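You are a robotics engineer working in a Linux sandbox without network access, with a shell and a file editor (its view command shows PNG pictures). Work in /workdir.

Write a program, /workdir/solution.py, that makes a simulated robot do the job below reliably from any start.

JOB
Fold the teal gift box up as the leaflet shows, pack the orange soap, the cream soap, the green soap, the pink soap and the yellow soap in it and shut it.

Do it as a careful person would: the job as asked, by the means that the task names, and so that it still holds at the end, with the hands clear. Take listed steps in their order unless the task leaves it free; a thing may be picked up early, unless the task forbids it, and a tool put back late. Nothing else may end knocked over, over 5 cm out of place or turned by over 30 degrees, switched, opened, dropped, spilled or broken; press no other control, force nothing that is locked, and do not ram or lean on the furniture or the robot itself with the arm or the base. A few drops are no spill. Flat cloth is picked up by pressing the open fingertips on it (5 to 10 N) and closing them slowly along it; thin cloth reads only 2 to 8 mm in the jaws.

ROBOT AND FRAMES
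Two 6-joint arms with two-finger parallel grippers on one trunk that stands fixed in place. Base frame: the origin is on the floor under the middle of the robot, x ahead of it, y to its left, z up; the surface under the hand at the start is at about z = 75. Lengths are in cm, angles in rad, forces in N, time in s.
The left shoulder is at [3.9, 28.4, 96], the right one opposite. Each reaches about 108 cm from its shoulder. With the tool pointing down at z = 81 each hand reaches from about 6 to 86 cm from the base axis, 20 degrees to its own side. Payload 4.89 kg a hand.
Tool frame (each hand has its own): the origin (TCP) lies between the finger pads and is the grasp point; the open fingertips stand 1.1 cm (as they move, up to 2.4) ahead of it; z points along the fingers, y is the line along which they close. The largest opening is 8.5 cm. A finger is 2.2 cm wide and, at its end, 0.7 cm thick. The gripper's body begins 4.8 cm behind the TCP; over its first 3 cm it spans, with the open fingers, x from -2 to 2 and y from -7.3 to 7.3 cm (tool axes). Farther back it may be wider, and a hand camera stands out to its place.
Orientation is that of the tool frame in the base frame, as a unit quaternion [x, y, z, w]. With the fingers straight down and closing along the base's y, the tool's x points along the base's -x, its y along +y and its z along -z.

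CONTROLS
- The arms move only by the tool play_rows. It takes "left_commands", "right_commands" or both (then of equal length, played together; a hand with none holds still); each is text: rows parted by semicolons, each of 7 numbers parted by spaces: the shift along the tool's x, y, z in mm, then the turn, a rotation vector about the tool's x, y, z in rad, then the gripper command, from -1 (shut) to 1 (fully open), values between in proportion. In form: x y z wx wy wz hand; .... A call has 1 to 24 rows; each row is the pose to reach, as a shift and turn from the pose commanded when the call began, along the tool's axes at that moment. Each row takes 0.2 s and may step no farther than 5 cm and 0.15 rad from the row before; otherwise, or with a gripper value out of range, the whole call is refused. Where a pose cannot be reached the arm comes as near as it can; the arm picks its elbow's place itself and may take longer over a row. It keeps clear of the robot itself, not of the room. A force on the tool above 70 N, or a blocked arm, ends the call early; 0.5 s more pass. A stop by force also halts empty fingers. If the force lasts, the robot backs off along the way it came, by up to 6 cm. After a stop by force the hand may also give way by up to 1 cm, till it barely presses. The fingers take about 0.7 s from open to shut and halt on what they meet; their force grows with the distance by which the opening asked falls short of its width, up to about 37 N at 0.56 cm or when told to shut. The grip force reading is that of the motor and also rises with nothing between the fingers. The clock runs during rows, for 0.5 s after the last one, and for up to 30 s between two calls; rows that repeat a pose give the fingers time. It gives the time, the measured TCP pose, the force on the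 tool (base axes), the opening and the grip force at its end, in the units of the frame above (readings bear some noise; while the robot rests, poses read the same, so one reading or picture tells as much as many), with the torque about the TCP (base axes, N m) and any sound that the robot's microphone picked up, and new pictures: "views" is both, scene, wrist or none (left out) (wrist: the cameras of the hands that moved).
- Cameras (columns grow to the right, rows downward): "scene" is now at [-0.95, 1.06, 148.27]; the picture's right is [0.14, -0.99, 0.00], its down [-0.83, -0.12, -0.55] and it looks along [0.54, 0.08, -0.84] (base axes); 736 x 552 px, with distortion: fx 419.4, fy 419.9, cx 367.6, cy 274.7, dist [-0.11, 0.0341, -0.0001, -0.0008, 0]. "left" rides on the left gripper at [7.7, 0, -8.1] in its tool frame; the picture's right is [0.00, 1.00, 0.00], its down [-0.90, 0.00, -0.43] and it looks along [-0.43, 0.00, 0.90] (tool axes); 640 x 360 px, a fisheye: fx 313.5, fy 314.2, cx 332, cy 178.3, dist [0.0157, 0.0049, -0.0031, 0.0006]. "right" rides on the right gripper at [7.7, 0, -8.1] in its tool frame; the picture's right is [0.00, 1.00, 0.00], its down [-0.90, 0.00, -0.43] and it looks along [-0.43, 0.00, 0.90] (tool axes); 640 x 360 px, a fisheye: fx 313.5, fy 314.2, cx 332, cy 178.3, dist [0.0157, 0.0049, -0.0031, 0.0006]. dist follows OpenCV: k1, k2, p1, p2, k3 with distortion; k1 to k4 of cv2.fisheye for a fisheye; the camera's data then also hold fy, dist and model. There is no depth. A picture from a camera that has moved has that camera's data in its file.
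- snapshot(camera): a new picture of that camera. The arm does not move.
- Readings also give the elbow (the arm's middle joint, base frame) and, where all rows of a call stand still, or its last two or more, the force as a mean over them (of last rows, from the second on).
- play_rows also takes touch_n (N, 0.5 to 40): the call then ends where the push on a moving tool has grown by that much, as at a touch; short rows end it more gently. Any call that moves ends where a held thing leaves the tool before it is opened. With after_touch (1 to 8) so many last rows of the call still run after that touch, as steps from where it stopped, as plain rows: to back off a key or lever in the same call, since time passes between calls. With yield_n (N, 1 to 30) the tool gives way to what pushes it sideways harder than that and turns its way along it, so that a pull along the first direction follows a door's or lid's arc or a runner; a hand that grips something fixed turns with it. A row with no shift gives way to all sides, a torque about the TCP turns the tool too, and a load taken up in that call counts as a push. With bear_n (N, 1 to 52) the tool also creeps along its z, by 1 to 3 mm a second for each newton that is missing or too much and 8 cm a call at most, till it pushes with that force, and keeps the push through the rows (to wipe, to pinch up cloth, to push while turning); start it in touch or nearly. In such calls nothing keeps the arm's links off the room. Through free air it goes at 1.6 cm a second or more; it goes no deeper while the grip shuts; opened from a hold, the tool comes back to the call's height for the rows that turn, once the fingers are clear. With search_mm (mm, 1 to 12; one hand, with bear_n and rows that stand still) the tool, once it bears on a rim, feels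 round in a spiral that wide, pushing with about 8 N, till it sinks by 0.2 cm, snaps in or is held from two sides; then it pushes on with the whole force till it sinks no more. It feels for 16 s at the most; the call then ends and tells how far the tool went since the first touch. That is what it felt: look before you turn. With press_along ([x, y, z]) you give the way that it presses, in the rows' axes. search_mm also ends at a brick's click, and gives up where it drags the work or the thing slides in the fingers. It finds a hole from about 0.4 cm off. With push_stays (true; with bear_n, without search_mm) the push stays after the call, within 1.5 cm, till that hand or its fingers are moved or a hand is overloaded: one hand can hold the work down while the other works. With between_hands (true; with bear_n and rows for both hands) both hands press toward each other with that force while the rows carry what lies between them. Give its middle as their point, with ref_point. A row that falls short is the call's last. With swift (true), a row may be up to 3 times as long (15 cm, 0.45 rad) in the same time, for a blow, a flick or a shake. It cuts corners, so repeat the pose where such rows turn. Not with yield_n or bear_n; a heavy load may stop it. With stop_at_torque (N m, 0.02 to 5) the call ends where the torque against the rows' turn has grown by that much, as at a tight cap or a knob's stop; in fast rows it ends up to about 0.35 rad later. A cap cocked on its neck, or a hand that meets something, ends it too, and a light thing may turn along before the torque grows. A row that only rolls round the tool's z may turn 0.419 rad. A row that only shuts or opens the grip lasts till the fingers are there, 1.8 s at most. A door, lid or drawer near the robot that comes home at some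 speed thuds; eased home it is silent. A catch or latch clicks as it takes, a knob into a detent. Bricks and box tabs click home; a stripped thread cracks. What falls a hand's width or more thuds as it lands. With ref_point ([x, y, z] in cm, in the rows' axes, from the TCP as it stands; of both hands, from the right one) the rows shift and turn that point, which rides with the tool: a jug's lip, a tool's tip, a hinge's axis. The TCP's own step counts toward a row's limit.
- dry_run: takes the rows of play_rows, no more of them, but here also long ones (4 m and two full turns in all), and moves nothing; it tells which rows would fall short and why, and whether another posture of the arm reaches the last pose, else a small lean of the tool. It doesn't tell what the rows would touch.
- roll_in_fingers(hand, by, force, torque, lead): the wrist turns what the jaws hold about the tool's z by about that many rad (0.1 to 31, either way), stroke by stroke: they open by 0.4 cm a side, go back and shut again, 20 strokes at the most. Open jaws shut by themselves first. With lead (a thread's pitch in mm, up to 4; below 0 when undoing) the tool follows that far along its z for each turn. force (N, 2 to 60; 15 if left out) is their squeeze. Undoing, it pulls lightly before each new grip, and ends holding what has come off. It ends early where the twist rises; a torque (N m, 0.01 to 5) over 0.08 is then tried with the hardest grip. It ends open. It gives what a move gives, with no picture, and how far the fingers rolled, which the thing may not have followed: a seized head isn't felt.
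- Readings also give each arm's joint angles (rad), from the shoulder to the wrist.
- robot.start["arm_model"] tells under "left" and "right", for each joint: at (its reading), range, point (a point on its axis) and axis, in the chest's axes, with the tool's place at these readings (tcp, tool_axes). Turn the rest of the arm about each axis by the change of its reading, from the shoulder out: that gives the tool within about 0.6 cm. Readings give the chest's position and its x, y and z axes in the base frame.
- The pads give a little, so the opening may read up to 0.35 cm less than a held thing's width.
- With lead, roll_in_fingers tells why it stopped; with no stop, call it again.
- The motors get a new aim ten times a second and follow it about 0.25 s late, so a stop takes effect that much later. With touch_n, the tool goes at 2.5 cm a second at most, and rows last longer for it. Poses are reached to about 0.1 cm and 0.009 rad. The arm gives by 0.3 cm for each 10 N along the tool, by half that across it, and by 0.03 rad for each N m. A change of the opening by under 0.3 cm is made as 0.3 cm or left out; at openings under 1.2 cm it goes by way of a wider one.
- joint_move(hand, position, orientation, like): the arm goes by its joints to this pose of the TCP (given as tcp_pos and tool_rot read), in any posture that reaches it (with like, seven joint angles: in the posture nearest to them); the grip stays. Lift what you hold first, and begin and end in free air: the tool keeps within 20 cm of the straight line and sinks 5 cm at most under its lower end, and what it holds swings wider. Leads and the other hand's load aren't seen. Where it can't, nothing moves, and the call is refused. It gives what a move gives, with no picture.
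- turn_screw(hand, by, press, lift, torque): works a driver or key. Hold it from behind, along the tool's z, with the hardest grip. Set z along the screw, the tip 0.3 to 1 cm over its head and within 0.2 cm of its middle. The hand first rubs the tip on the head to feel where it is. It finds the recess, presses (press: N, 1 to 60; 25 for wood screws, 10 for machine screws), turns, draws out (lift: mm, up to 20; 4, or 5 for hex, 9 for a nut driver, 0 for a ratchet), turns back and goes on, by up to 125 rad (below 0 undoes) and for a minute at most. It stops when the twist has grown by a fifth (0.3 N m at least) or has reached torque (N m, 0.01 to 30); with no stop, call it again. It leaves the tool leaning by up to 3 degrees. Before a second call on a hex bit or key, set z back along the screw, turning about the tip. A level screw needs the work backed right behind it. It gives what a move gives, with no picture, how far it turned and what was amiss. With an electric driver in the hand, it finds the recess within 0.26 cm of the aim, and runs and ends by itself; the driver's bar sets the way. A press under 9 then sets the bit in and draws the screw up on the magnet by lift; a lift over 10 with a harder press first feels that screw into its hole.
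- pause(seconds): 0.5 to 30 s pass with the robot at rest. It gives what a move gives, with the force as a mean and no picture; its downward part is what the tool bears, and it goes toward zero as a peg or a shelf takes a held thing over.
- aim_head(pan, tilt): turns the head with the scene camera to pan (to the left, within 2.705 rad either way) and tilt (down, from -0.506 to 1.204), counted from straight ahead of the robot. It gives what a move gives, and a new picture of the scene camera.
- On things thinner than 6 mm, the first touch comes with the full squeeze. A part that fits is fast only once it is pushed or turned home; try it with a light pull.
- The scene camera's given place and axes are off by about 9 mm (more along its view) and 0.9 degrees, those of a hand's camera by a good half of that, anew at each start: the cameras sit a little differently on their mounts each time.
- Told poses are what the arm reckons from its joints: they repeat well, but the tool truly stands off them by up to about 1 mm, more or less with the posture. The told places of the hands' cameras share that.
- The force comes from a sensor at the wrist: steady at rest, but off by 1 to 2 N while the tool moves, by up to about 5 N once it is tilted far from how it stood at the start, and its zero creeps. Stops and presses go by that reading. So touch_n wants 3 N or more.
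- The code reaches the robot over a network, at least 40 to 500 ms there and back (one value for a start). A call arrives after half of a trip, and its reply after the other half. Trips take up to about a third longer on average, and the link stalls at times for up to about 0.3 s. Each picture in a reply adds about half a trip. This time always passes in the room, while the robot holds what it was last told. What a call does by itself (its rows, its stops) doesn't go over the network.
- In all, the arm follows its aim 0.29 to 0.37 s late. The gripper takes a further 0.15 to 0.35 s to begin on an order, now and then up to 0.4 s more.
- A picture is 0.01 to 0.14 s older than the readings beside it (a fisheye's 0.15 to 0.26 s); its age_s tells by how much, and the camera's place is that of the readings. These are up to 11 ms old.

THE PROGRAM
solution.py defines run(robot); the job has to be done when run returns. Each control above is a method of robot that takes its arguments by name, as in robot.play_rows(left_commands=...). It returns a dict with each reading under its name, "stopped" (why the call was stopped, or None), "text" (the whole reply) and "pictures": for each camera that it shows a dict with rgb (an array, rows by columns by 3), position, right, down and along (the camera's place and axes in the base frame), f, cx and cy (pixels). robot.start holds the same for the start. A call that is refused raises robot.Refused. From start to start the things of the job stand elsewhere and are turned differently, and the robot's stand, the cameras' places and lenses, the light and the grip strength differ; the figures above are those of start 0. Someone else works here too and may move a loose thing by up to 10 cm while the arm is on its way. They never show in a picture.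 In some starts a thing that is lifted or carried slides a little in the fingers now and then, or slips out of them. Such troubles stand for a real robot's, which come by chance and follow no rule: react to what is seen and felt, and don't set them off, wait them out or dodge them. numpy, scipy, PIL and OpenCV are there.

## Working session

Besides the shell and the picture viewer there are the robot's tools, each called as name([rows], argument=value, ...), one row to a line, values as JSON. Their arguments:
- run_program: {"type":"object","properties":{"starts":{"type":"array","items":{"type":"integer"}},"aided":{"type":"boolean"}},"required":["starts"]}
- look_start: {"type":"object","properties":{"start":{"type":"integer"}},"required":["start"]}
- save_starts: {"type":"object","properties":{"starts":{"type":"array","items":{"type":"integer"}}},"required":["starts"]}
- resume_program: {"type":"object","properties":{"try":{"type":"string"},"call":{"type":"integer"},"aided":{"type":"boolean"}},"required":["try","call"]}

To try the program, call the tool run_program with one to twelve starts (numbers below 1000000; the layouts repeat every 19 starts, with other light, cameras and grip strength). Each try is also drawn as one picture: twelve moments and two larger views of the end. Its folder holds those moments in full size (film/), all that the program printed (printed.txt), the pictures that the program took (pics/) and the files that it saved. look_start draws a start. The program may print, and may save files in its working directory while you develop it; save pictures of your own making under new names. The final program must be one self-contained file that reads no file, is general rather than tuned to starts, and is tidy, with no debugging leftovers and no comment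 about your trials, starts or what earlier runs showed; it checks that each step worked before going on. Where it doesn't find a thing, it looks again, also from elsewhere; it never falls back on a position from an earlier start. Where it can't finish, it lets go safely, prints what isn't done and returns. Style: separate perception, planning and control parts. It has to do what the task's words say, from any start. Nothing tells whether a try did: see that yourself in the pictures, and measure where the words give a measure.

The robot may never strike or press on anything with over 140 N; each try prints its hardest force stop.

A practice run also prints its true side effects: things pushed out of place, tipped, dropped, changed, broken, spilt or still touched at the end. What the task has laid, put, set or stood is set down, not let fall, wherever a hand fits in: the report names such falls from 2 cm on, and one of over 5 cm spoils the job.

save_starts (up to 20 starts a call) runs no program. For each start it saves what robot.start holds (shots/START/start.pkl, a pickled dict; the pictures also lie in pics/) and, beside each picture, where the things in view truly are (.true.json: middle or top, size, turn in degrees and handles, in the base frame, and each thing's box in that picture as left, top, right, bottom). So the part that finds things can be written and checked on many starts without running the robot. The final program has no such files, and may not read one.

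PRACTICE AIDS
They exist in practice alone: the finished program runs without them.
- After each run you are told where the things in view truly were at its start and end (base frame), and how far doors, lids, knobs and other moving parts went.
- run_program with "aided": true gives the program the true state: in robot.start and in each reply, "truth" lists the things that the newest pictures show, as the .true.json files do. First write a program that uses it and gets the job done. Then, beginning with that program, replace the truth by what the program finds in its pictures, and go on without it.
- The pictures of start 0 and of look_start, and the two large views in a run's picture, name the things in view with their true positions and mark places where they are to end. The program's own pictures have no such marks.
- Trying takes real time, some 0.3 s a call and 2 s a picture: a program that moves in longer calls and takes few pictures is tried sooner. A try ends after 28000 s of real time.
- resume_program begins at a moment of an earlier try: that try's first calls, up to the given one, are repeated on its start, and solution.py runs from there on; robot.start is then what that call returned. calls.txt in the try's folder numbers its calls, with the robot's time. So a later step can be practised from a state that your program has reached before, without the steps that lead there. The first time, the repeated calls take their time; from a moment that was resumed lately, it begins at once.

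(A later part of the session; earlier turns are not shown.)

```bash
cd /workdir; sed -n 333,395p src/f_job.py; cat dev/shim.py
```

```text
        self.eyes.lock(LOCKED_FRONT)

    def raise_front(self):
        if self.angle('front wall') < 20:
            self.lift_edge(1, INNER_WALL, 14, 60)
            self.go(1, FRONT.wedge(0.5), 0.7)
            self.go(1, FRONT.arc(10, 85, 8.3), 1.2)
            self.go(1, FRONT.arc(85, 20, 8.3) + [FRONT.at_face(20, 13)] * 2)
        else:
            self.travel(1, knuckle(-20, 12, 25))
        self.go(1, [knuckle(-20, 4, 25)] * 4 + [knuckle(-17, 2, 25)], 1.0)
        self.go(1, raising_front(), 1.2)

    def lock_front(self):
        """The left hand presses on the wall's top while the right one eases its pinch, till the tabs click home."""
        self.held = {}
        self.go(-1, [shifted(self.pose(-1), Z * 3)], 1.0)
        self.go(-1, [shifted(on_wall_top(9), V * 10), on_wall_top(9), on_wall_top(6.2), on_wall_top(6.2)], 2.5)
        self.go(-1, [on_wall_top(4.2)] * 2, 0.3)
        for height in (4.2, 4.0, 3.8):
            self.go(1, [astride_front(-7.8, 1.1, 1.5)] * 5)
            if self.hands.heard.count('click') > 1:
                break
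            self.go(-1, [on_wall_top(height - 0.2)])
            self.go(1, [astride_front(-7.8, 1.1, 0)] * 6)
        self.go(1, [astride_front(-7.8, 1.2, 3)] * 6 + [astride_front(-7.8, 9, 3)])
        self.go(-1, [on_wall_top(8)], 1.0)

    def lid_worker(self):
        """The hand that has the better reach behind the lid."""
        layout = self.layout
        return max(HANDS, key=lambda s: min(layout.margin(layout.square(), back_stage(s)).max(), 2.5) + 0.1 * s)

    def raise_back(self):
        """Fold the back wall up, and lay the lid down again for the work on its wings and flap."""
        side = self.lid_worker()
        self.make_room(back_stage(side), wing_stage(-1), wing_stage(1))
        rest = tip_pose((side * 9, 20, 24), side * U, gap=4.5)
        self.travel(side, rest)
        self.hold(-side, -side * 1.5, 1.5, (-side, -0.2, 0), 24, -7 * V)
        self.look(side)
        if self.angle('back wall') < 20:
            self.unsettle(('back wall', 0, 70), ('lid', 0, 30), ('flap', 0, 60))
            self.open_flap(side)
            self.go(side, FLAPS[side].wedge(depth=1.3), 0.7)
            self.go(side, [BACKS[side].at_face(a, 22.8) for a in np.arange(2, 96, 4)], 1.5)
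            self.go(side, BACKS[side].arc(94, 30, 22.8) + [BACKS[side].at_face(30, 28)], 2.5)
            self.travel(side, rest, 24)
            self.look(side)
        if self.angle('back wall') < 20:
            raise Failure('the back wall does not stay up')
        self.unsettle(('back wall', 0, 50), ('lid', -10, 20), ('flap', 0, 60))
        self.go(side, [holding(side * 3, 16, side * U, 20, 18), holding(side * 3, 16, side * U, 20, 10)])
        self.go(side, [holding(side * 3, 22, side * U, 20, 1.2)] * 2, 1.5)
        self.press(side, holding(side * 3, 22, side * U, 20, CARD - 1.3), (0, 0, 0))
        self.hands.wait(5)
        self.go(side, [holding(side * 3, 20, side * U, 20, 7)], 1.0)
        self.travel(side, resting(side, 14))
        self.travel(-side, resting(-side, 8))
        self.look(side)

    def open_flap(self, side):
        """Bend the flap up a little, so that a finger fits under it."""
"""Development wrapper: logs each step and compares what is seen with the truth."""
import sys, time, traceback; sys.path.insert(0,'/workdir/dev')
import sol, numpy as np, pickle
from sol import *
from replay import Rec
NAMES={'lid flap':'flap','left lid wing':'left wing','right lid wing':'right wing'}
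SH={'floor':'FL','left side':'LS','right side':'RS','left front ear':'LF','left back ear':'LB','right front ear':'RF','right back ear':'RB','front wall':'FW','wall top':'WT','inner wall':'IW','back wall':'BW','lid':'LID','flap':'FLAP','left wing':'LW','right wing':'RW'}
CAP=1250
def truth_of(replies):
    place=None; ang={}; soaps={}
    for r in replies:
        for t in (r.get('truth') or []) if isinstance(r,dict) else []:
            n=t['name']
            if n=='teal gift box': place=Place(t['centre'][0],t['centre'][1],t['yaw'],75.); ang['floor']=t['tilt']
            elif n.startswith('teal') and 'now' in t: ang[NAMES.get(n[14:],n[14:])]=t['now']
            elif n.endswith('soap'): soaps[n[:-5]]=t
    return place,ang,soaps
def install(R,out,stop=None,override=False):
    def P(*a): out.append('[%d] '%len(R.log)+' '.join(map(str,a)))
    look0=Eyes.look; state={'ang':{}}
    def look(self,cams,*scans,**kw):
        n=len(R.log); rec=dict(call=n,cams=cams,scans=scans,kw=kw,place=(self.place.x,self.place.y,self.place.yaw,self.place.z),angles=dict(self.angles),mounts={k:v.copy() for k,v in self.mounts.items()})
        R.looks.append(rec)
        try: seen=look0(self,cams,*scans,**kw)
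        except Failure: P('look FAILED'); raise
        tp,ta,_=truth_of([r for _,_,r in R.log[n:]]); p=self.place
        txt='  look sup %.2f'%seen.support
        if tp:
            e=tp.local(p.origin); txt+=' err %.2f %.2f %.1f'%(e[0],e[1],wrap(p.yaw-tp.yaw))
            for k,a in ta.items():
                if abs(a-state['ang'].get(k,0))>2.5 or abs(a-self.angles[k])>4: txt+=' %s=%.0f(%.0f)'%(SH[k],a,self.angles[k]); state['ang'][k]=a
        else:
            txt+=' at %.1f %.1f %.1f'%(p.x,p.y,p.yaw)
            for k,a in self.angles.items():
                if abs(a-state['ang'].get(k,0))>2.5: txt+=' %s=%.0f'%(SH[k],a); state['ang'][k]=a
        P(txt); return seen
    Eyes.look=look
    cal0=Eyes.calibrate
    def cal(self,views):
        ok=cal0(self,views); tp,_,_=truth_of([r for _,_,r in R.log[-30:]]); p=self.place
        P('calib',ok,'z %.2f'%p.z,'at %.1f %.1f %.1f'%(p.x,p.y,p.yaw),*(['err %.2f %.2f %.2f'%(p.x-tp.x,p.y-tp.y,wrap(p.yaw-tp.yaw))] if tp else [])); return ok
    Eyes.calibrate=cal
    play0=Hands.play
    def play(self,paths,touch=None):
        if self.reply.get('time',0)>CAP: P('CAP'); raise SystemExit
        try: play0(self,paths,touch)
        except Failure as e:
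            P('  STOP',str(e)[:80],*[str(v)[:110] for k,v in self.reply.items() if 'out of reach' in k]); raise
        finally:
            if self.reply.get('heard'): P('  heard',self.reply['heard'])
    Hands.play=play
    def traced(cls,name):
        f=getattr(cls,name)
        def g(self,*a,**k):
            if name==stop: raise SystemExit
            if name in('slide','drag'): P(' ',name,*a[:-1],*['(%.0f %.0f %.0f)'%(p.x,p.y,p.yaw) for p in(self.eyes.place,a[-1])])
            else: P(name,*[x for x in a if isinstance(x,(int,str))],'t=%.0f'%self.hands.reply['time'])
            return f(self,*a,**k)
        setattr(cls,name,g)
    for n in('fold_side','fold_ear','roll_front','raise_back','fold_wings','fold_flap','stand_lid','pack','shut','slide','drag','lay_flat','search'): traced(Job,n)
    sol.print=lambda *a: P('!!',*a)
    fs0=sol.find_soap
    def fs(view,colour,z,*a,**k):
        fits=fs0(view,colour,z,*a,**k)
        if k.get('slack')==0.1 or view.camera=='scene': return fits
        t=truth_of([R.log[-1][2]])[2].get(colour); txt='  soap %s'%colour
        if fits:
            f=fits[0]; c=f.place.origin+Z*f.size[2]/2; txt+=' n%d h%.1f fit %.2f'%(len(fits),f.size[2],f.misfit)
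            txt+=' err %.2f %.2f %.2f %.0f'%(*(c-t['centre']),wrap(f.place.yaw-t['yaw'],180)) if t else ' at %.1f %.1f %.1f %.0f'%(*c,f.place.yaw)
        else: txt+=' NONE'
        if t: txt+=' true %s %s tilt %s'%(t['centre'],t['yaw'],t.get('tilt'))
        P(txt); return fits
    sol.find_soap=fs
    return P
def main(robot,stop=None,show=25):
    R=Rec(robot); R.looks=[]; out=[]; install(R,out,stop); t=time.time()
    try: sol.run(R)
    except SystemExit: pass
    except Exception: out.append(traceback.format_exc()[-900:])
    finally:
        open('trace.txt','w').write('\n'.join(out)+'\n')
        print('\n'.join(out[-show:]) if show else '','\nreal %.0f s'%(time.time()-t),time.strftime('%H:%M:%S'),{k:round(v) for k,v in R.spent.items()}); R.save()
```

```bash
cd /workdir; cat src/a_model.py src/c_things.py
```

```text
"""Fold the teal gift box, pack the five soaps in it and shut it.

The file has five parts: the model (frames and the card's cutting pattern), perception, planning,
control, and the job that strings them together.  Lengths are in cm, forces in N, angles in degrees.
The box frame has its origin on the table under the middle of the box's floor, with U along the
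front wall, V toward the lid and Z up.
"""
import math
import time
from collections import namedtuple
from contextlib import suppress
from functools import cached_property

import cv2
import numpy as np
from scipy import ndimage, sparse
from scipy.sparse.csgraph import dijkstra
from scipy.spatial.transform import Rotation

# ======================================================================================================
# Model
# ======================================================================================================

U, V, Z = np.eye(3)
HANDS = {-1: 'left', 1: 'right'}
TABLE_HEIGHT = 75.0
CARD = 0.3
HALF = CARD / 2
SOAP = np.array([6.0, 4.2, 2.2])
BOARD_HEIGHT = 0.7

Pose = namedtuple('Pose', 'p R gap')
Panel = namedtuple('Panel', 'parent hinge out outline')


class Failure(Exception):
    """A step did not work."""


def cos(deg):
    return math.cos(math.radians(deg))


def sin(deg):
    return math.sin(math.radians(deg))


def unit(v):
    v = np.asarray(v, float)
    return v / np.maximum(np.linalg.norm(v, axis=-1, keepdims=True), 1e-9)


def turn(axis, deg):
    return Rotation.from_rotvec(np.asarray(axis, float) * math.radians(deg)).as_matrix()


def wrap(deg, period=360):
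    return (deg + period / 2) % period - period / 2


class Place:
    """A frame that lies flat, at x, y, z in the base frame and turned by yaw."""

    def __init__(self, x, y, yaw, z):
        self.x, self.y, self.yaw, self.z = x, y, yaw, z
        self.origin = np.array([x, y, z], float)
        self.R = turn(Z, yaw)

    def points(self, local):
        return np.asarray(local, float) @ self.R.T + self.origin

    def local(self, points):
        return (np.asarray(points, float) - self.origin) @ self.R

    def pose(self, pose):
        return Pose(self.points(pose.p), self.R @ pose.R, pose.gap)

    def apart(self, other, arm=15.0):
        """How far the two frames are apart, counting a turn at the end of the given arm."""
        return math.hypot(self.x - other.x, self.y - other.y) + arm * abs(math.radians(wrap(self.yaw - other.yaw)))


def cutting_pattern():
    """The panels of the flat blank, parents first.  The floor's own angle tips the tray about its back edge."""
    def band(v0, v1, u0, u1=None):
        u1 = u0 if u1 is None else u1
        return [(-u0, v0), (u0, v0), (u1, v1), (-u1, v1)]

    panels = {
        'floor': Panel(None, (0, 8.15), -V, band(-8.15, 8.15, 10.65)),
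        'front wall': Panel('floor', (0, -8.15), -V, band(-8.15, -12.95, 10.75)),
        'wall top': Panel('front wall', (0, -12.95), -V, band(-12.95, -13.6, 10.3)),
        'inner wall': Panel('wall top', (0, -13.6), -V, band(-13.6, -18.15, 10.3, 10.0)),
        'back wall': Panel('floor', (0, 8.15), V, band(8.15, 13.0, 10.55)),
        'lid': Panel('back wall', (0, 13.0), V, band(13.0, 28.3, 10.2)),
        'flap': Panel('lid', (0, 28.3), V, band(28.3, 32.2, 9.2, 8.7)),
    }
    side = [(10.65, -7.85), (15.45, -7.85), (15.45, 7.85), (10.65, 7.85)]
    ear = [(10.9, 7.85), (15.15, 7.85), (15.15, 11.8), (14.15, 13.6), (10.9, 13.6)]
    wing = [(10.2, 13.7), (12.1, 14.7), (13.5, 16.4), (14.05, 18.3), (14.05, 26.3), (12.9, 28.0), (10.2, 28.0)]
    for s, name in HANDS.items():
        panels[name + ' side'] = Panel('floor', (s * 10.65, 0), s * U, [(s * u, v) for u, v in side])
        panels[name + ' wing'] = Panel('lid', (s * 10.2, 22.3), s * U, [(s * u, v) for u, v in wing])
        for t, end in ((-1, ' front ear'), (1, ' back ear')):
            panels[name + end] = Panel(name + ' side', (s * 13, t * 7.85), t * V, [(s * u, t * v) for u, v in ear])
    for name, panel in panels.items():
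        outline = np.array([(u, v, HALF) for u, v in panel.outline])
        if np.cross(outline[1] - outline[0], outline[2] - outline[1])[2] < 0:
            outline = outline[::-1]
        panels[name] = panel._replace(hinge=np.array([*panel.hinge, HALF]), outline=outline)
    return panels


PANELS = cutting_pattern()
FLAT = {name: 0.0 for name in PANELS}
LOCKED_FRONT = {'front wall': 90.0, 'wall top': 83.0, 'inner wall': 97.0, 'left side': 89.5, 'right side': 89.5,
                'left front ear': 90.0, 'right front ear': 90.0}


def panel_frames(angles):
    """For each panel the rotation and shift that take it from the flat blank to where it stands."""
    frames = {None: (np.eye(3), np.zeros(3))}
    for name, panel in PANELS.items():
        R, t = frames[panel.parent]
        fold = turn(np.cross(panel.out, Z), angles[name])
        frames[name] = (R @ fold, t + R @ (panel.hinge - fold @ panel.hinge))
    del frames[None]
    return frames


class Rim:
    """Points along the edges of all panels, with the direction of each edge."""

    def __init__(self, spacing):
        points, along, owner = [], [], []
        for index, panel in enumerate(PANELS.values()):
            for a, b in zip(panel.outline, np.roll(panel.outline, -1, axis=0)):
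                count = round(np.linalg.norm(b - a) / spacing)
                points += [a + (b - a) * (k + 0.5) / count for k in range(count)]
                along += [unit(b - a)] * count
                owner += [index] * count
        self.points, self.along, self.owner = np.array(points), np.array(along), np.array(owner)
        beyond = self.points + 0.05 * np.cross(self.along, Z)
        self.cut = ~np.any([inside(panel.outline, beyond) for panel in PANELS.values()], axis=0)

    def folded(self, angles):
        """The points, their edges' directions and their panels' normals in the box frame."""
        frames = list(panel_frames(angles).values())
        R = np.array([R for R, _ in frames])[self.owner]
        t = np.array([t for _, t in frames])[self.owner]
        return np.einsum('nij,nj->ni', R, self.points) + t, np.einsum('nij,nj->ni', R, self.along), R[:, :, 2]


def inside(outline, points, margin=0.0):
    """Which points lie within a convex, counter-clockwise outline (in its plane)."""
    inward = unit(np.cross(Z, np.roll(outline, -1, axis=0) - outline))
    return np.all(points @ inward.T - np.sum(outline * inward, axis=1) > margin, axis=1)


FINE_RIM, COARSE_RIM = Rim(0.6), Rim(2.5)


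# ---- the soaps ----------------------------------------------------------------------------------------

Soap = namedtuple('Soap', 'place size misfit')

# A soap's length, width and height as it lies on each of its faces.
STANCES = (SOAP, SOAP[[0, 2, 1]], SOAP[[1, 2, 0]])

# Ranges of log(red / green) and log(blue / green), in the order of packing.
SOAP_COLOURS = {
    'orange': ((0.4, 1.4), (-3.0, -0.45)),
    'cream': ((-0.02, 0.15), (-0.32, -0.09)),
    'green': ((-1.4, -0.22), (-3.0, -0.42)),
    'pink': ((0.28, 1.2), (-0.1, 0.45)),
    'yellow': ((0.03, 0.38), (-3.5, -0.95)),
}


def cuboid_edges():
    """Points on the edges of a unit cube that stands on the origin, with the two faces that meet there."""
    points, faces = [], []
    for a, b, c in ((U, V, Z), (V, Z, U), (Z, U, V)):
        for i in (-1, 1):
            for j in (-1, 1):
                for k in np.linspace(-0.36, 0.36, 7):
                    points.append((i * a + j * b + Z) / 2 + k * c)
                    faces.append((i * a, j * b))
    return np.array(points), np.array(faces)


CUBE_POINTS, CUBE_FACES = cuboid_edges()


class Blob:
    """A patch of one colour in a view, to which the outline of a block can be fitted."""

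    def __init__(self, view, mask, middle):
        self.view, self.middle = view, middle
        self.depth = cv2.GaussianBlur(signed_distance(mask), (0, 0), 1.0)
        fingers = (view.light < 0.25 * np.median(view.light[mask]) + 16) & (view.red > -0.36)
        self.clear = 1 - morph(morph(fingers, cv2.MORPH_OPEN, 7), cv2.MORPH_DILATE, 9).astype(np.float32)
        self.scale = view.data['f'] / np.linalg.norm(middle - view.origin)

    def outline(self, state, size, shaded):
        """The points round the faces that show, but for those across the `shaded` axes, which lose their colour."""
        sight = Place(*state[:4]).local(self.view.origin) - CUBE_POINTS * size
        shown = (np.einsum('nij,nj->ni', CUBE_FACES, sight) > 0) & (CUBE_FACES @ shaded == 0)
        return CUBE_POINTS[shown.sum(axis=1) == 1] * size

    def misfit(self, state, points):
        pixels = self.view.project(Place(*state[:4]).points(points))
        return (sample(self.depth, pixels) - state[4]) / self.scale, pixels

    def fit(self, start, size, shaded, z, slack):
        """The block of the given size, resting at about height z; its misfit is infinite if too little of it shows."""
        state = np.array([start.x, start.y, start.yaw, z, 0.0])
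        spread = np.array([2.0, 2.0, 30.0, slack, 1.0])
        for tolerance in (1.0, 1.0, 0.6, 0.6, 0.4, 0.3, 0.2, 0.2, 0.2):
            points = self.outline(state, size, shaded)
            miss, pixels = self.misfit(state, points)
            seen = sample(self.clear, pixels) * self.view.shows(pixels)
            slopes = np.column_stack([(self.misfit(state + d, points)[0] - miss) / 0.02 for d in np.diag(spread * 0.02)])
            weight = 30 * seen / (1 + (miss / tolerance) ** 2) ** 2
            pull = np.array([0, 0, 0, state[3] - z, state[4]]) / spread
            state = state - spread * np.linalg.solve(slopes.T @ (slopes * weight[:, None]) + np.eye(5),
                                                     slopes.T @ (miss * weight) + pull)
        if seen.mean() < 0.45 or np.median(sample(self.view.contrast, pixels[seen > 0.3])) < 0.08:
            return Soap(start, size, np.inf)
        return Soap(Place(*state[:4]), size, np.average(np.minimum(abs(miss), 0.6), weights=seen))

    def soap(self, size, z, slack):
        """The best fit for a soap in the stance `size`; a soap that doesn't lie flat has to fit clearly better."""
        best = min((self.fit(Place(*self.middle[:2], yaw, z), size, 0 * Z, z, slack) for yaw in (0, 45, 90, 135)),
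                   key=lambda fit: fit.misfit)
        if size[2] > SOAP[2]:
            return best._replace(misfit=best.misfit + 0.05)
        shaded = [self.fit(best.place, size, axes, z, slack) for axes in (U, V, U + V)]
        return min(best, *[fit._replace(misfit=fit.misfit + 0.01) for fit in shaded], key=lambda fit: fit.misfit)


def find_soap(view, colour, z, sizes=(SOAP,), slack=0.4):
    """All blocks of that colour in the view, the best fitting first."""
    (red_low, red_high), (blue_low, blue_high) = SOAP_COLOURS[colour]
    mask = (view.red > red_low) & (view.red < red_high) & (view.blue > blue_low) & (view.blue < blue_high)
    if colour == 'cream':
        mask &= view.light > 0.62 * np.median(view.light[view.wood]) if view.wood.any() else view.light > 70
    grain = 5 if view.camera == 'scene' else 7
    mask = morph(mask, cv2.MORPH_OPEN, grain if colour == 'cream' else 3)
    labels, _ = ndimage.label(morph(mask, cv2.MORPH_CLOSE, grain))
    cells = Grid.points(z + SOAP[2] / 2)
    covers = ndimage.map_coordinates(labels, np.moveaxis(view.project(cells)[..., ::-1], -1, 0), order=0)
    shares = np.bincount(covers.ravel()) * Grid.CELL ** 2 / (SOAP[0] * SOAP[1])
    blobs = [Blob(view, convex(labels == label), cells[covers == label].mean(axis=0))
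             for label in np.flatnonzero((shares > 0.35) & (shares < 2.4))]
    fits = [min((blob.soap(size, z, slack) for size in sizes), key=lambda fit: fit.misfit) for blob in blobs]
    return sorted((fit for fit in fits if fit.misfit < 0.3), key=lambda fit: fit.misfit)


def find_soaps(view, z):
    """The five soaps as one group: of each colour the block that is nearest to the others."""
    found = {colour: find_soap(view, colour, z, slack=0.05) for colour in SOAP_COLOURS}
    firsts = [fits[0].place.origin for fits in found.values() if fits]
    if not firsts:
        return {}
    middle = np.median(firsts, axis=0)
    nearest = {colour: min(fits, key=lambda fit: np.linalg.norm(fit.place.origin - middle))
               for colour, fits in found.items() if fits}
    return {colour: fit for colour, fit in nearest.items() if np.linalg.norm(fit.place.origin - middle) < 30}


# ---- the table ----------------------------------------------------------------------------------------

class Table:
    """Where the table's top is, and how far each point is from the low and the tall things on it."""
    LOW, TALL = 3.0, 27.0

    def __init__(self, view, blank, soaps, arms):
        """`arms` are the balls that cover the robot's own arms, which hide a part of the table."""
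        cells = Grid.points(blank.z)
        pixels = view.project(cells)
        local = blank.local(cells).reshape(-1, 3)
        under = np.any([inside(panel.outline, local, -1.0) for panel in PANELS.values()], axis=0)
        under = under.reshape(cells.shape[:2])
        wood = morph(sample(view.wood.astype(np.float32), pixels) > 0.4, cv2.MORPH_OPEN, 5)
        labels, _ = ndimage.label(morph(wood | under, cv2.MORPH_CLOSE, 5))
        bare = labels == np.bincount(labels[under]).argmax()
        light = sample(view.light, pixels)
        lit = light > 0.68 * np.median(light[bare & wood & ~under])
        labels, _ = ndimage.label(morph(bare & wood & lit, cv2.MORPH_OPEN, 7))
        top = convex(np.isin(labels, np.flatnonzero(np.bincount(labels.ravel()) * Grid.CELL ** 2 > 150)[1:]))
        rays = unit(cells - view.origin)
        hidden = ~view.shows(pixels)
        for centre, radius in arms:
            hidden |= np.linalg.norm(np.cross(rays, centre - view.origin), axis=-1) < radius + 2.5
        before = np.cumsum(top, axis=0) == 0
        before[np.flatnonzero(top.any(axis=1))[0] + round(4 / Grid.CELL):, ~top.any(axis=0)] = False
        taken = ~(bare | before | hidden | morph(~top, cv2.MORPH_DILATE, 5) & morph(before, cv2.MORPH_DILATE, 9))
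        (x, y), (length, width), yaw = cv2.minAreaRect(np.float32([soap.place.origin[:2] for soap in soaps]))
        board = np.all(abs(Place(x, y, yaw, 0).local(cells)[..., :2]) < (length / 2 + 7.5, width / 2 + 7.5), axis=-1)
        self.z = blank.z
        self.low = signed_distance(morph(taken & board, cv2.MORPH_DILATE, 3)) * Grid.CELL
        self.tall = signed_distance(morph(taken & ~board, cv2.MORPH_OPEN, 9)) * Grid.CELL
        self.edge = signed_distance(~top) * Grid.CELL - 0.5

    def clearance(self, points):
        x, y, height = points[..., 0], points[..., 1], points[..., 2] - self.z
        gaps = []
        for image, top in ((self.low, self.LOW), (self.tall, self.TALL)):
            aside, above = Grid.read(image, x, y), height - top
            gaps.append(np.where(above > 0, np.hypot(np.maximum(aside, 0), above), np.maximum(aside, above)))
        return np.minimum(*gaps)

    def support(self, points):
        return Grid.read(self.edge, points[..., 0], points[..., 1])


class Eyes:
    """Takes pictures and keeps track of the box."""

    def __init__(self, robot):
        self.robot = robot
        self.mounts = {camera: np.zeros(6) for camera in ('scene', 'left', 'right')}
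        self.place, self.angles, self.locked = None, dict(FLAT), {}

    def lock(self, angles):
        self.angles, self.locked = {**self.angles, **angles}, angles

    def view(self, camera):
        """A new picture.  Pictures are older than their readings, so the arms get time to settle first."""
        time.sleep(0.45)
        return View(camera, self.robot.snapshot(camera=camera)['pictures'][camera], self.mounts[camera])

    def find_blank(self):
        for pan, tilt in ((0.2, 1.0), (0.6, 1.0), (-0.3, 1.0), (0.2, 0.7), (1.0, 0.9), (-0.8, 0.9)):
            self.robot.aim_head(pan=pan, tilt=tilt)
            view = self.view('scene')
            place = search_box(view, TABLE_HEIGHT, FLAT)
            if place:
                self.place = fit_box([view], place, FLAT, (2, 1, 0.5)).place
                return
        raise Failure('the flat box is not in sight')

    def calibrate(self, views):
        """Learn how the cameras sit on their mounts from views of the flat blank; False if they disagree."""
        cameras = sorted({view.camera for view in views})
        start = fit_box([view for view in views if view.camera != 'scene'], self.place, FLAT, (3, 2)).place
        seen = fit_box(views, start, FLAT, (2.5, 2, 1.5, 1, 0.6, 0.4, 0.25, 0.25), calibrate=cameras)
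        self.place = seen.place
        return all(fit_box([view], seen.place, FLAT, (0.25,)).place.apart(seen.place) < 0.5 for view in views)

    def look(self, cameras, *scans, reach=1.0):
        """Update the box's place and angles.  Each scan names creases and the range to try for them."""
        views = [self.view(camera) for camera in cameras]
        seen = self.follow(views, self.place, scans, reach)
        if seen.support < 0.3:
            scene = self.view('scene')
            place = search_box(scene, self.place.z, seen.angles)
            if place:
                seen = max(seen, self.follow(views + [scene], place, scans, 2.5), key=lambda s: s.support)
        if seen.support < 0.2:
            raise Failure('lost sight of the box')
        self.place, self.angles = seen.place, seen.angles
        return seen

    def follow(self, views, place, scans, reach):
        angles = self.angles
        if scans or reach > 1:
            place = fit_box(views, place, angles, (reach, 0.7 * reach, 0.5), slack=0.5, locked=self.locked).place
        for *names, low, high in scans:
            angles = scan_angle(views, place, angles, names, low, high)
        return fit_box(views, place, angles, (0.4, 0.25) if scans or reach > 1 else (1.0, 0.5, 0.25), locked=self.locked)
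```

```bash
cd /workdir; cat src/b_perception.py; ls; ls runs 2>/dev/null | tail -15
```

```text
# ======================================================================================================
# Perception
# ======================================================================================================

Sighting = namedtuple('Sighting', 'place angles doubt support')


def sample(image, pixels, outside=0.0):
    shape = pixels.shape[:-1]
    values = ndimage.map_coordinates(image, [pixels[..., 1].ravel(), pixels[..., 0].ravel()], order=1, cval=outside)
    return values.reshape(shape)


def morph(mask, operation, size):
    kernel = cv2.getStructuringElement(cv2.MORPH_ELLIPSE, (size, size))
    return cv2.morphologyEx(mask.astype(np.uint8), operation, kernel) > 0


def convex(mask):
    hull = cv2.convexHull(np.argwhere(mask)[:, ::-1].astype(np.int32))
    return cv2.fillConvexPoly(np.zeros(mask.shape, np.uint8), hull, 1) > 0


def signed_distance(mask):
    """Distance from the mask's border in cells, negative within it."""
    outer, inner = (cv2.distanceTransform(m.astype(np.uint8), cv2.DIST_L2, cv2.DIST_MASK_PRECISE) for m in (~mask, mask))
    return np.minimum(outer, 1e3) - inner


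class View:
    """One picture with its camera.  `mount` is the camera's error: a shift and a turn in its own axes."""

    def __init__(self, camera, picture, mount):
        self.camera, self.data, self.mount = camera, picture, mount
        self.told_origin = np.asarray(picture['position'], float)
        self.told_axes = np.column_stack([picture[key] for key in ('right', 'down', 'along')])
        self.rgb = cv2.GaussianBlur(np.asarray(picture['rgb'], np.float32), (0, 0), 0.7) + 4
        red, green, blue = np.moveaxis(self.rgb, -1, 0)
        self.red, self.blue, self.light = np.log(red / green), np.log(blue / green), self.rgb.mean(axis=-1)
        self.warmth = red - green
        self.teal = (self.red < -0.36) & (self.blue > -0.3) & (self.blue < 0.12)
        self.wood = (self.red > 0.08) & (self.red < 0.42) & (self.blue < -0.22) & (self.blue > -0.8)
        grey = (self.red > -0.36) & (self.red - self.blue < 0.33)
        self.foreign = morph(morph(grey, cv2.MORPH_OPEN, 5), cv2.MORPH_DILATE, 5).astype(np.float32)
        self.card = self.teal.astype(np.float32) - morph(self.wood, cv2.MORPH_OPEN, 3)

    @cached_property
    def contrast(self):
        """The steepest change of colour or brightness, from one pixel to the next, near each pixel."""
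        slopes = [np.hypot(*np.gradient(image)) for image in (self.red, self.blue, np.log(self.light))]
        return ndimage.maximum_filter(sum(slopes), 5)

    @property
    def origin(self):
        return self.told_origin + self.told_axes @ self.mount[:3]

    @property
    def axes(self):
        return self.told_axes @ Rotation.from_rotvec(self.mount[3:]).as_matrix()

    def project(self, points):
        x, y, z = np.moveaxis((points - self.origin) @ self.axes, -1, 0)
        k = self.data['dist']
        if self.data['model'] == 'fisheye':
            r = np.hypot(x, y) + 1e-9
            angle = np.arctan2(r, z)
            a2 = np.minimum(angle, 1.5) ** 2
            scale = angle * (1 + a2 * (k[0] + a2 * (k[1] + a2 * (k[2] + a2 * k[3])))) / r
            u, v = x * scale, y * scale
        else:
            x, y = x / np.maximum(z, 1e-3), y / np.maximum(z, 1e-3)
            r2 = np.minimum(x * x + y * y, 2.0)
            scale = 1 + r2 * (k[0] + r2 * (k[1] + r2 * k[4]))
            u = x * scale + 2 * k[2] * x * y + k[3] * (r2 + 2 * x * x)
            v = y * scale + 2 * k[3] * x * y + k[2] * (r2 + 2 * y * y)
        return np.stack([self.data['cx'] + self.data['f'] * u, self.data['cy'] + self.data['fy'] * v], axis=-1)

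    def shows(self, pixels, border=4):
        height, width = self.light.shape
        x, y = pixels[..., 0], pixels[..., 1]
        return (x > border) & (x < width - 1 - border) & (y > border) & (y < height - 1 - border)


class Grid:
    """Square cells over the table's plane; the first index runs along x, the second along y."""
    CELL = 0.5
    XS, YS = np.arange(5, 110, CELL), np.arange(-75, 85, CELL)

    @classmethod
    def points(cls, z):
        x, y = np.meshgrid(cls.XS, cls.YS, indexing='ij')
        return np.stack([x, y, np.full_like(x, z)], axis=-1)

    @classmethod
    def read(cls, image, x, y):
        i = np.clip(np.rint((x - cls.XS[0]) / cls.CELL).astype(int), 0, len(cls.XS) - 1)
        j = np.clip(np.rint((y - cls.YS[0]) / cls.CELL).astype(int), 0, len(cls.YS) - 1)
        return image[i, j]


# ---- the box ------------------------------------------------------------------------------------------

def first_hit(eye, targets, angles):
    """How far along the way from the eye to each target (1 = at it) a panel is first met."""
    nearest = np.full(len(targets), np.inf)
    for panel, (R, t) in zip(PANELS.values(), panel_frames(angles).values()):
        start, way = (eye - t) @ R, (targets - eye) @ R
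        share = (HALF - start[2]) / np.where(abs(way[:, 2]) < 1e-9, 1e-9, way[:, 2])
        hit = (share > 0) & inside(panel.outline, start + way * share[:, None], 0.02)
        nearest = np.where(hit, np.minimum(nearest, share), nearest)
    return nearest


class Edges:
    """The edges of the box that a view should show as a border of teal.

    A cut edge that faces the camera shows the card's brown core, so it has a second border where card lies behind it.
    """

    def __init__(self, view, place, angles, panels=None):
        self.view = view
        eye = place.local(view.origin)
        chosen = np.flatnonzero(np.isin(FINE_RIM.owner, [list(PANELS).index(name) for name in panels or PANELS]))
        index = np.concatenate([chosen, chosen[FINE_RIM.cut[chosen]]])
        near, cut = np.arange(len(index)) < len(chosen), FINE_RIM.cut[index]
        points, along, normal = (a[index] for a in FINE_RIM.folded(angles))
        sight = unit(eye - points)
        facing = np.sum(normal * sight, axis=1)
        core = cut & (np.sum(np.cross(along, normal) * sight, axis=1) > 0.5)
        side = np.where((facing > 0) == near, 1, -1)[:, None]
        points = points + side * HALF * normal
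        outward = unit(np.cross(along, sight)) * side
        distance = np.linalg.norm(eye - points, axis=1)
        at, within, beyond = ((first_hit(eye, points + k * outward, angles) - 1) * distance for k in (0, -0.25, 0.35))
        pixels = view.project(place.points(points))
        keep = near & (abs(facing) > 0.12) & (cut | np.isinf(beyond)) | core & np.isfinite(within) & (near | (within > 0.8))
        keep &= (at > -0.1) & view.shows(pixels) & (sample(view.foreign, pixels, 1.0) < 0.5)
        self.index, self.offset = index[keep], side[keep] * HALF
        self.pixels = pixels[keep]
        tangent = unit(view.project(place.points(points + 0.05 * along))[keep] - self.pixels)
        across = view.project(place.points(points + 0.05 * outward))[keep] - self.pixels
        self.normal = np.stack([-tangent[:, 1], tangent[:, 0]], axis=1)
        self.normal *= np.sign(np.sum(self.normal * across, axis=1))[:, None]
        self.scale = np.linalg.norm(across, axis=1) / 0.05

    def profile(self, image, steps, outside=0.0):
        return sample(image, self.pixels[:, None] + steps[None, :, None] * self.normal[:, None], outside)

    def strength(self, reach):
        """For steps across each edge, how clearly teal gives way to a warm colour there."""
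        limit = np.maximum(reach * self.scale, 2.0)
        steps = np.arange(-math.ceil(limit.max(initial=2.0)), math.ceil(limit.max(initial=2.0)) + 0.1, 0.5)
        rise = self.profile(self.view.warmth, steps + 1) - self.profile(self.view.warmth, steps - 1)
        rise /= self.profile(self.view.light, steps - 1.5, 255.0) + 10
        valid = (self.profile(self.view.red, steps - 2) < -0.33) & (self.profile(self.view.blue, steps - 2) > -0.3)
        valid &= (self.profile(self.view.foreign, steps, 1.0) < 0.5) & (abs(steps) <= limit[:, None])
        return steps, rise, valid, limit

    def search(self, reach):
        """Find the edges within reach; keep those that were found.  Gives the share found."""
        steps, rise, valid, limit = self.strength(reach)
        peak = valid & (rise > 0.2) & (rise >= np.roll(rise, 1, axis=1)) & (rise > np.roll(rise, -1, axis=1))
        peak[:, [0, -1]] = False
        merit = peak * np.minimum(rise, 0.5) * (1 - 0.6 * abs(steps) / limit[:, None])
        found = np.flatnonzero(merit.max(axis=1, initial=0) > 0)
        best = merit[found].argmax(axis=1)
        before, at, after = (rise[found, best + k] for k in (-1, 0, 1))
        shift = steps[best] + 0.25 * (before - after) / (before - 2 * at + after)
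        self.expected = len(self.index)
        self.index, self.offset, self.normal, self.scale = (
            a[found] for a in (self.index, self.offset, self.normal, self.scale))
        self.pixels = self.pixels[found] + shift[:, None] * self.normal

    def misfit(self, place, folded):
        points = folded[0][self.index] + self.offset * folded[2][self.index]
        miss = np.sum((self.view.project(place.points(points)) - self.pixels) * self.normal, axis=1)
        return miss / np.hypot(0.4, 0.05 * self.scale)

    def evidence(self, reach):
        """Positive for edges that are where they should be, negative where the card is missing."""
        _, rise, valid, _ = self.strength(reach)
        seen = np.clip((rise * valid).max(axis=1, initial=0) / 0.4, 0, 1)
        within = sample(self.view.card, self.pixels - self.normal * (0.35 * self.scale[:, None] + 1))
        return np.sum(seen ** 2 - 0.2 + np.minimum(within, 0))


def hanging_from(name):
    """A panel and all panels that it carries."""
    family = [name]
    for other, panel in PANELS.items():
        if panel.parent in family:
            family.append(other)
    return family


def scan_angle(views, place, angles, names, low, high):
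    """The angle, between low and high and the same for the named creases, that the pictures bear out best."""
    family = hanging_from(names[0])
    corners = np.vstack([PANELS[name].outline for name in family]) - PANELS[names[0]].hinge
    options = np.arange(low, high + 0.1, max(1.0, math.degrees(0.3 / np.max(corners @ PANELS[names[0]].out))))
    trials = [{**angles, **dict.fromkeys(names, float(a))} for a in options]
    return max(trials, key=lambda trial: sum(Edges(view, place, trial, family).evidence(0.2) for view in views))


def fit_box(views, place, angles, reaches=(1.0, 0.5, 0.25), calibrate=(), slack=4.0, locked=()):
    """Fit the box's place and the angles of its folded, loose creases to the edges in the views.

    The mounts of the cameras named in `calibrate` are fitted too, and are changed in place.
    """
    names = [name for name in PANELS if angles[name] and name not in locked]
    mounts = [next(view.mount for view in views if view.camera == camera) for camera in calibrate]
    state = np.concatenate([[place.x, place.y, place.yaw], [angles[name] for name in names], *mounts])
    prior = np.concatenate([state[:3 + len(names)], np.zeros(6 * len(mounts))])
    spread = np.concatenate([[1.0, 1.0, 3.0], [slack] * len(names), *[[0.5] * 3 + [0.009] * 3 for _ in mounts]])

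    def unpack(state):
        for k, mount in enumerate(mounts):
            mount[:] = state[3 + len(names) + 6 * k:][:6]
        return Place(*state[:3], place.z), {**angles, **dict(zip(names, state[3:]))}

    def misfit(state, edges):
        where, folds = unpack(state)
        folded = FINE_RIM.folded(folds)
        return np.concatenate([e.misfit(where, folded) for e in edges])

    for reach in reaches:
        edges = [Edges(view, *unpack(state)) for view in views]
        for e in edges:
            e.search(reach)
        for _ in range(3):
            miss = misfit(state, edges)
            slopes = np.column_stack([(misfit(state + step, edges) - miss) / 0.01 for step in np.diag(spread * 0.01)])
            weight = 0.2 / (1 + (miss / (6 * reach)) ** 2) ** 2
            normal = slopes.T @ (slopes * weight[:, None]) + np.eye(len(state))
            state = state - spread * np.linalg.solve(normal, slopes.T @ (miss * weight) + (state - prior) / spread)
    good = np.sum(abs(misfit(state, edges)) < 2.5)
    doubt = dict(zip(['x', 'y', 'yaw', *names], spread * np.sqrt(np.diag(np.linalg.inv(normal)))))
    return Sighting(*unpack(state), doubt, good / max(sum(e.expected for e in edges), 60))


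def search_box(view, z, angles):
    """Where the box, folded by the given angles, covers the most teal in the view; None if it is not there."""
    cells = Grid.points(z)
    labels, count = ndimage.label(morph(sample(view.card, view.project(cells)) > 0.5, cv2.MORPH_CLOSE, 5))
    points, along, normal = COARSE_RIM.folded(angles)
    points = points + 0.7 * np.cross(normal, along)
    shifts = np.array([(x, y, 0) for x in range(-8, 9) for y in range(-8, 9)], float)
    best, best_score = None, 0.4
    for label in np.flatnonzero(np.bincount(labels.ravel())[1:] * Grid.CELL ** 2 > 150) + 1:
        middle = cells[labels == label].mean(axis=0)
        for yaw in range(-180, 180, 4):
            turned = points @ turn(Z, yaw).T
            lifted = (middle - view.origin) * turned[:, 2].mean() / (z - view.origin[2])
            origins = middle - (turned.mean(axis=0) - lifted) * (1, 1, 0) + shifts
            card = sample(view.card, view.project(origins[:, None] + turned))
            scores = np.mean(card + np.minimum(card, 0), axis=1)
            if scores.max() > best_score:
                best_score, best = scores.max(), Place(*origins[scores.argmax(), :2], yaw, z)
    return best
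dev
pics
runs
shots
solution.py
src
start0
056_start16
056_start18
056_start9
057_start19
057_start21
057_start25
057_start27
057_start28
057_start29
057_start30
057_start32
057_start34
057_start35
057_start36
057_start37
```

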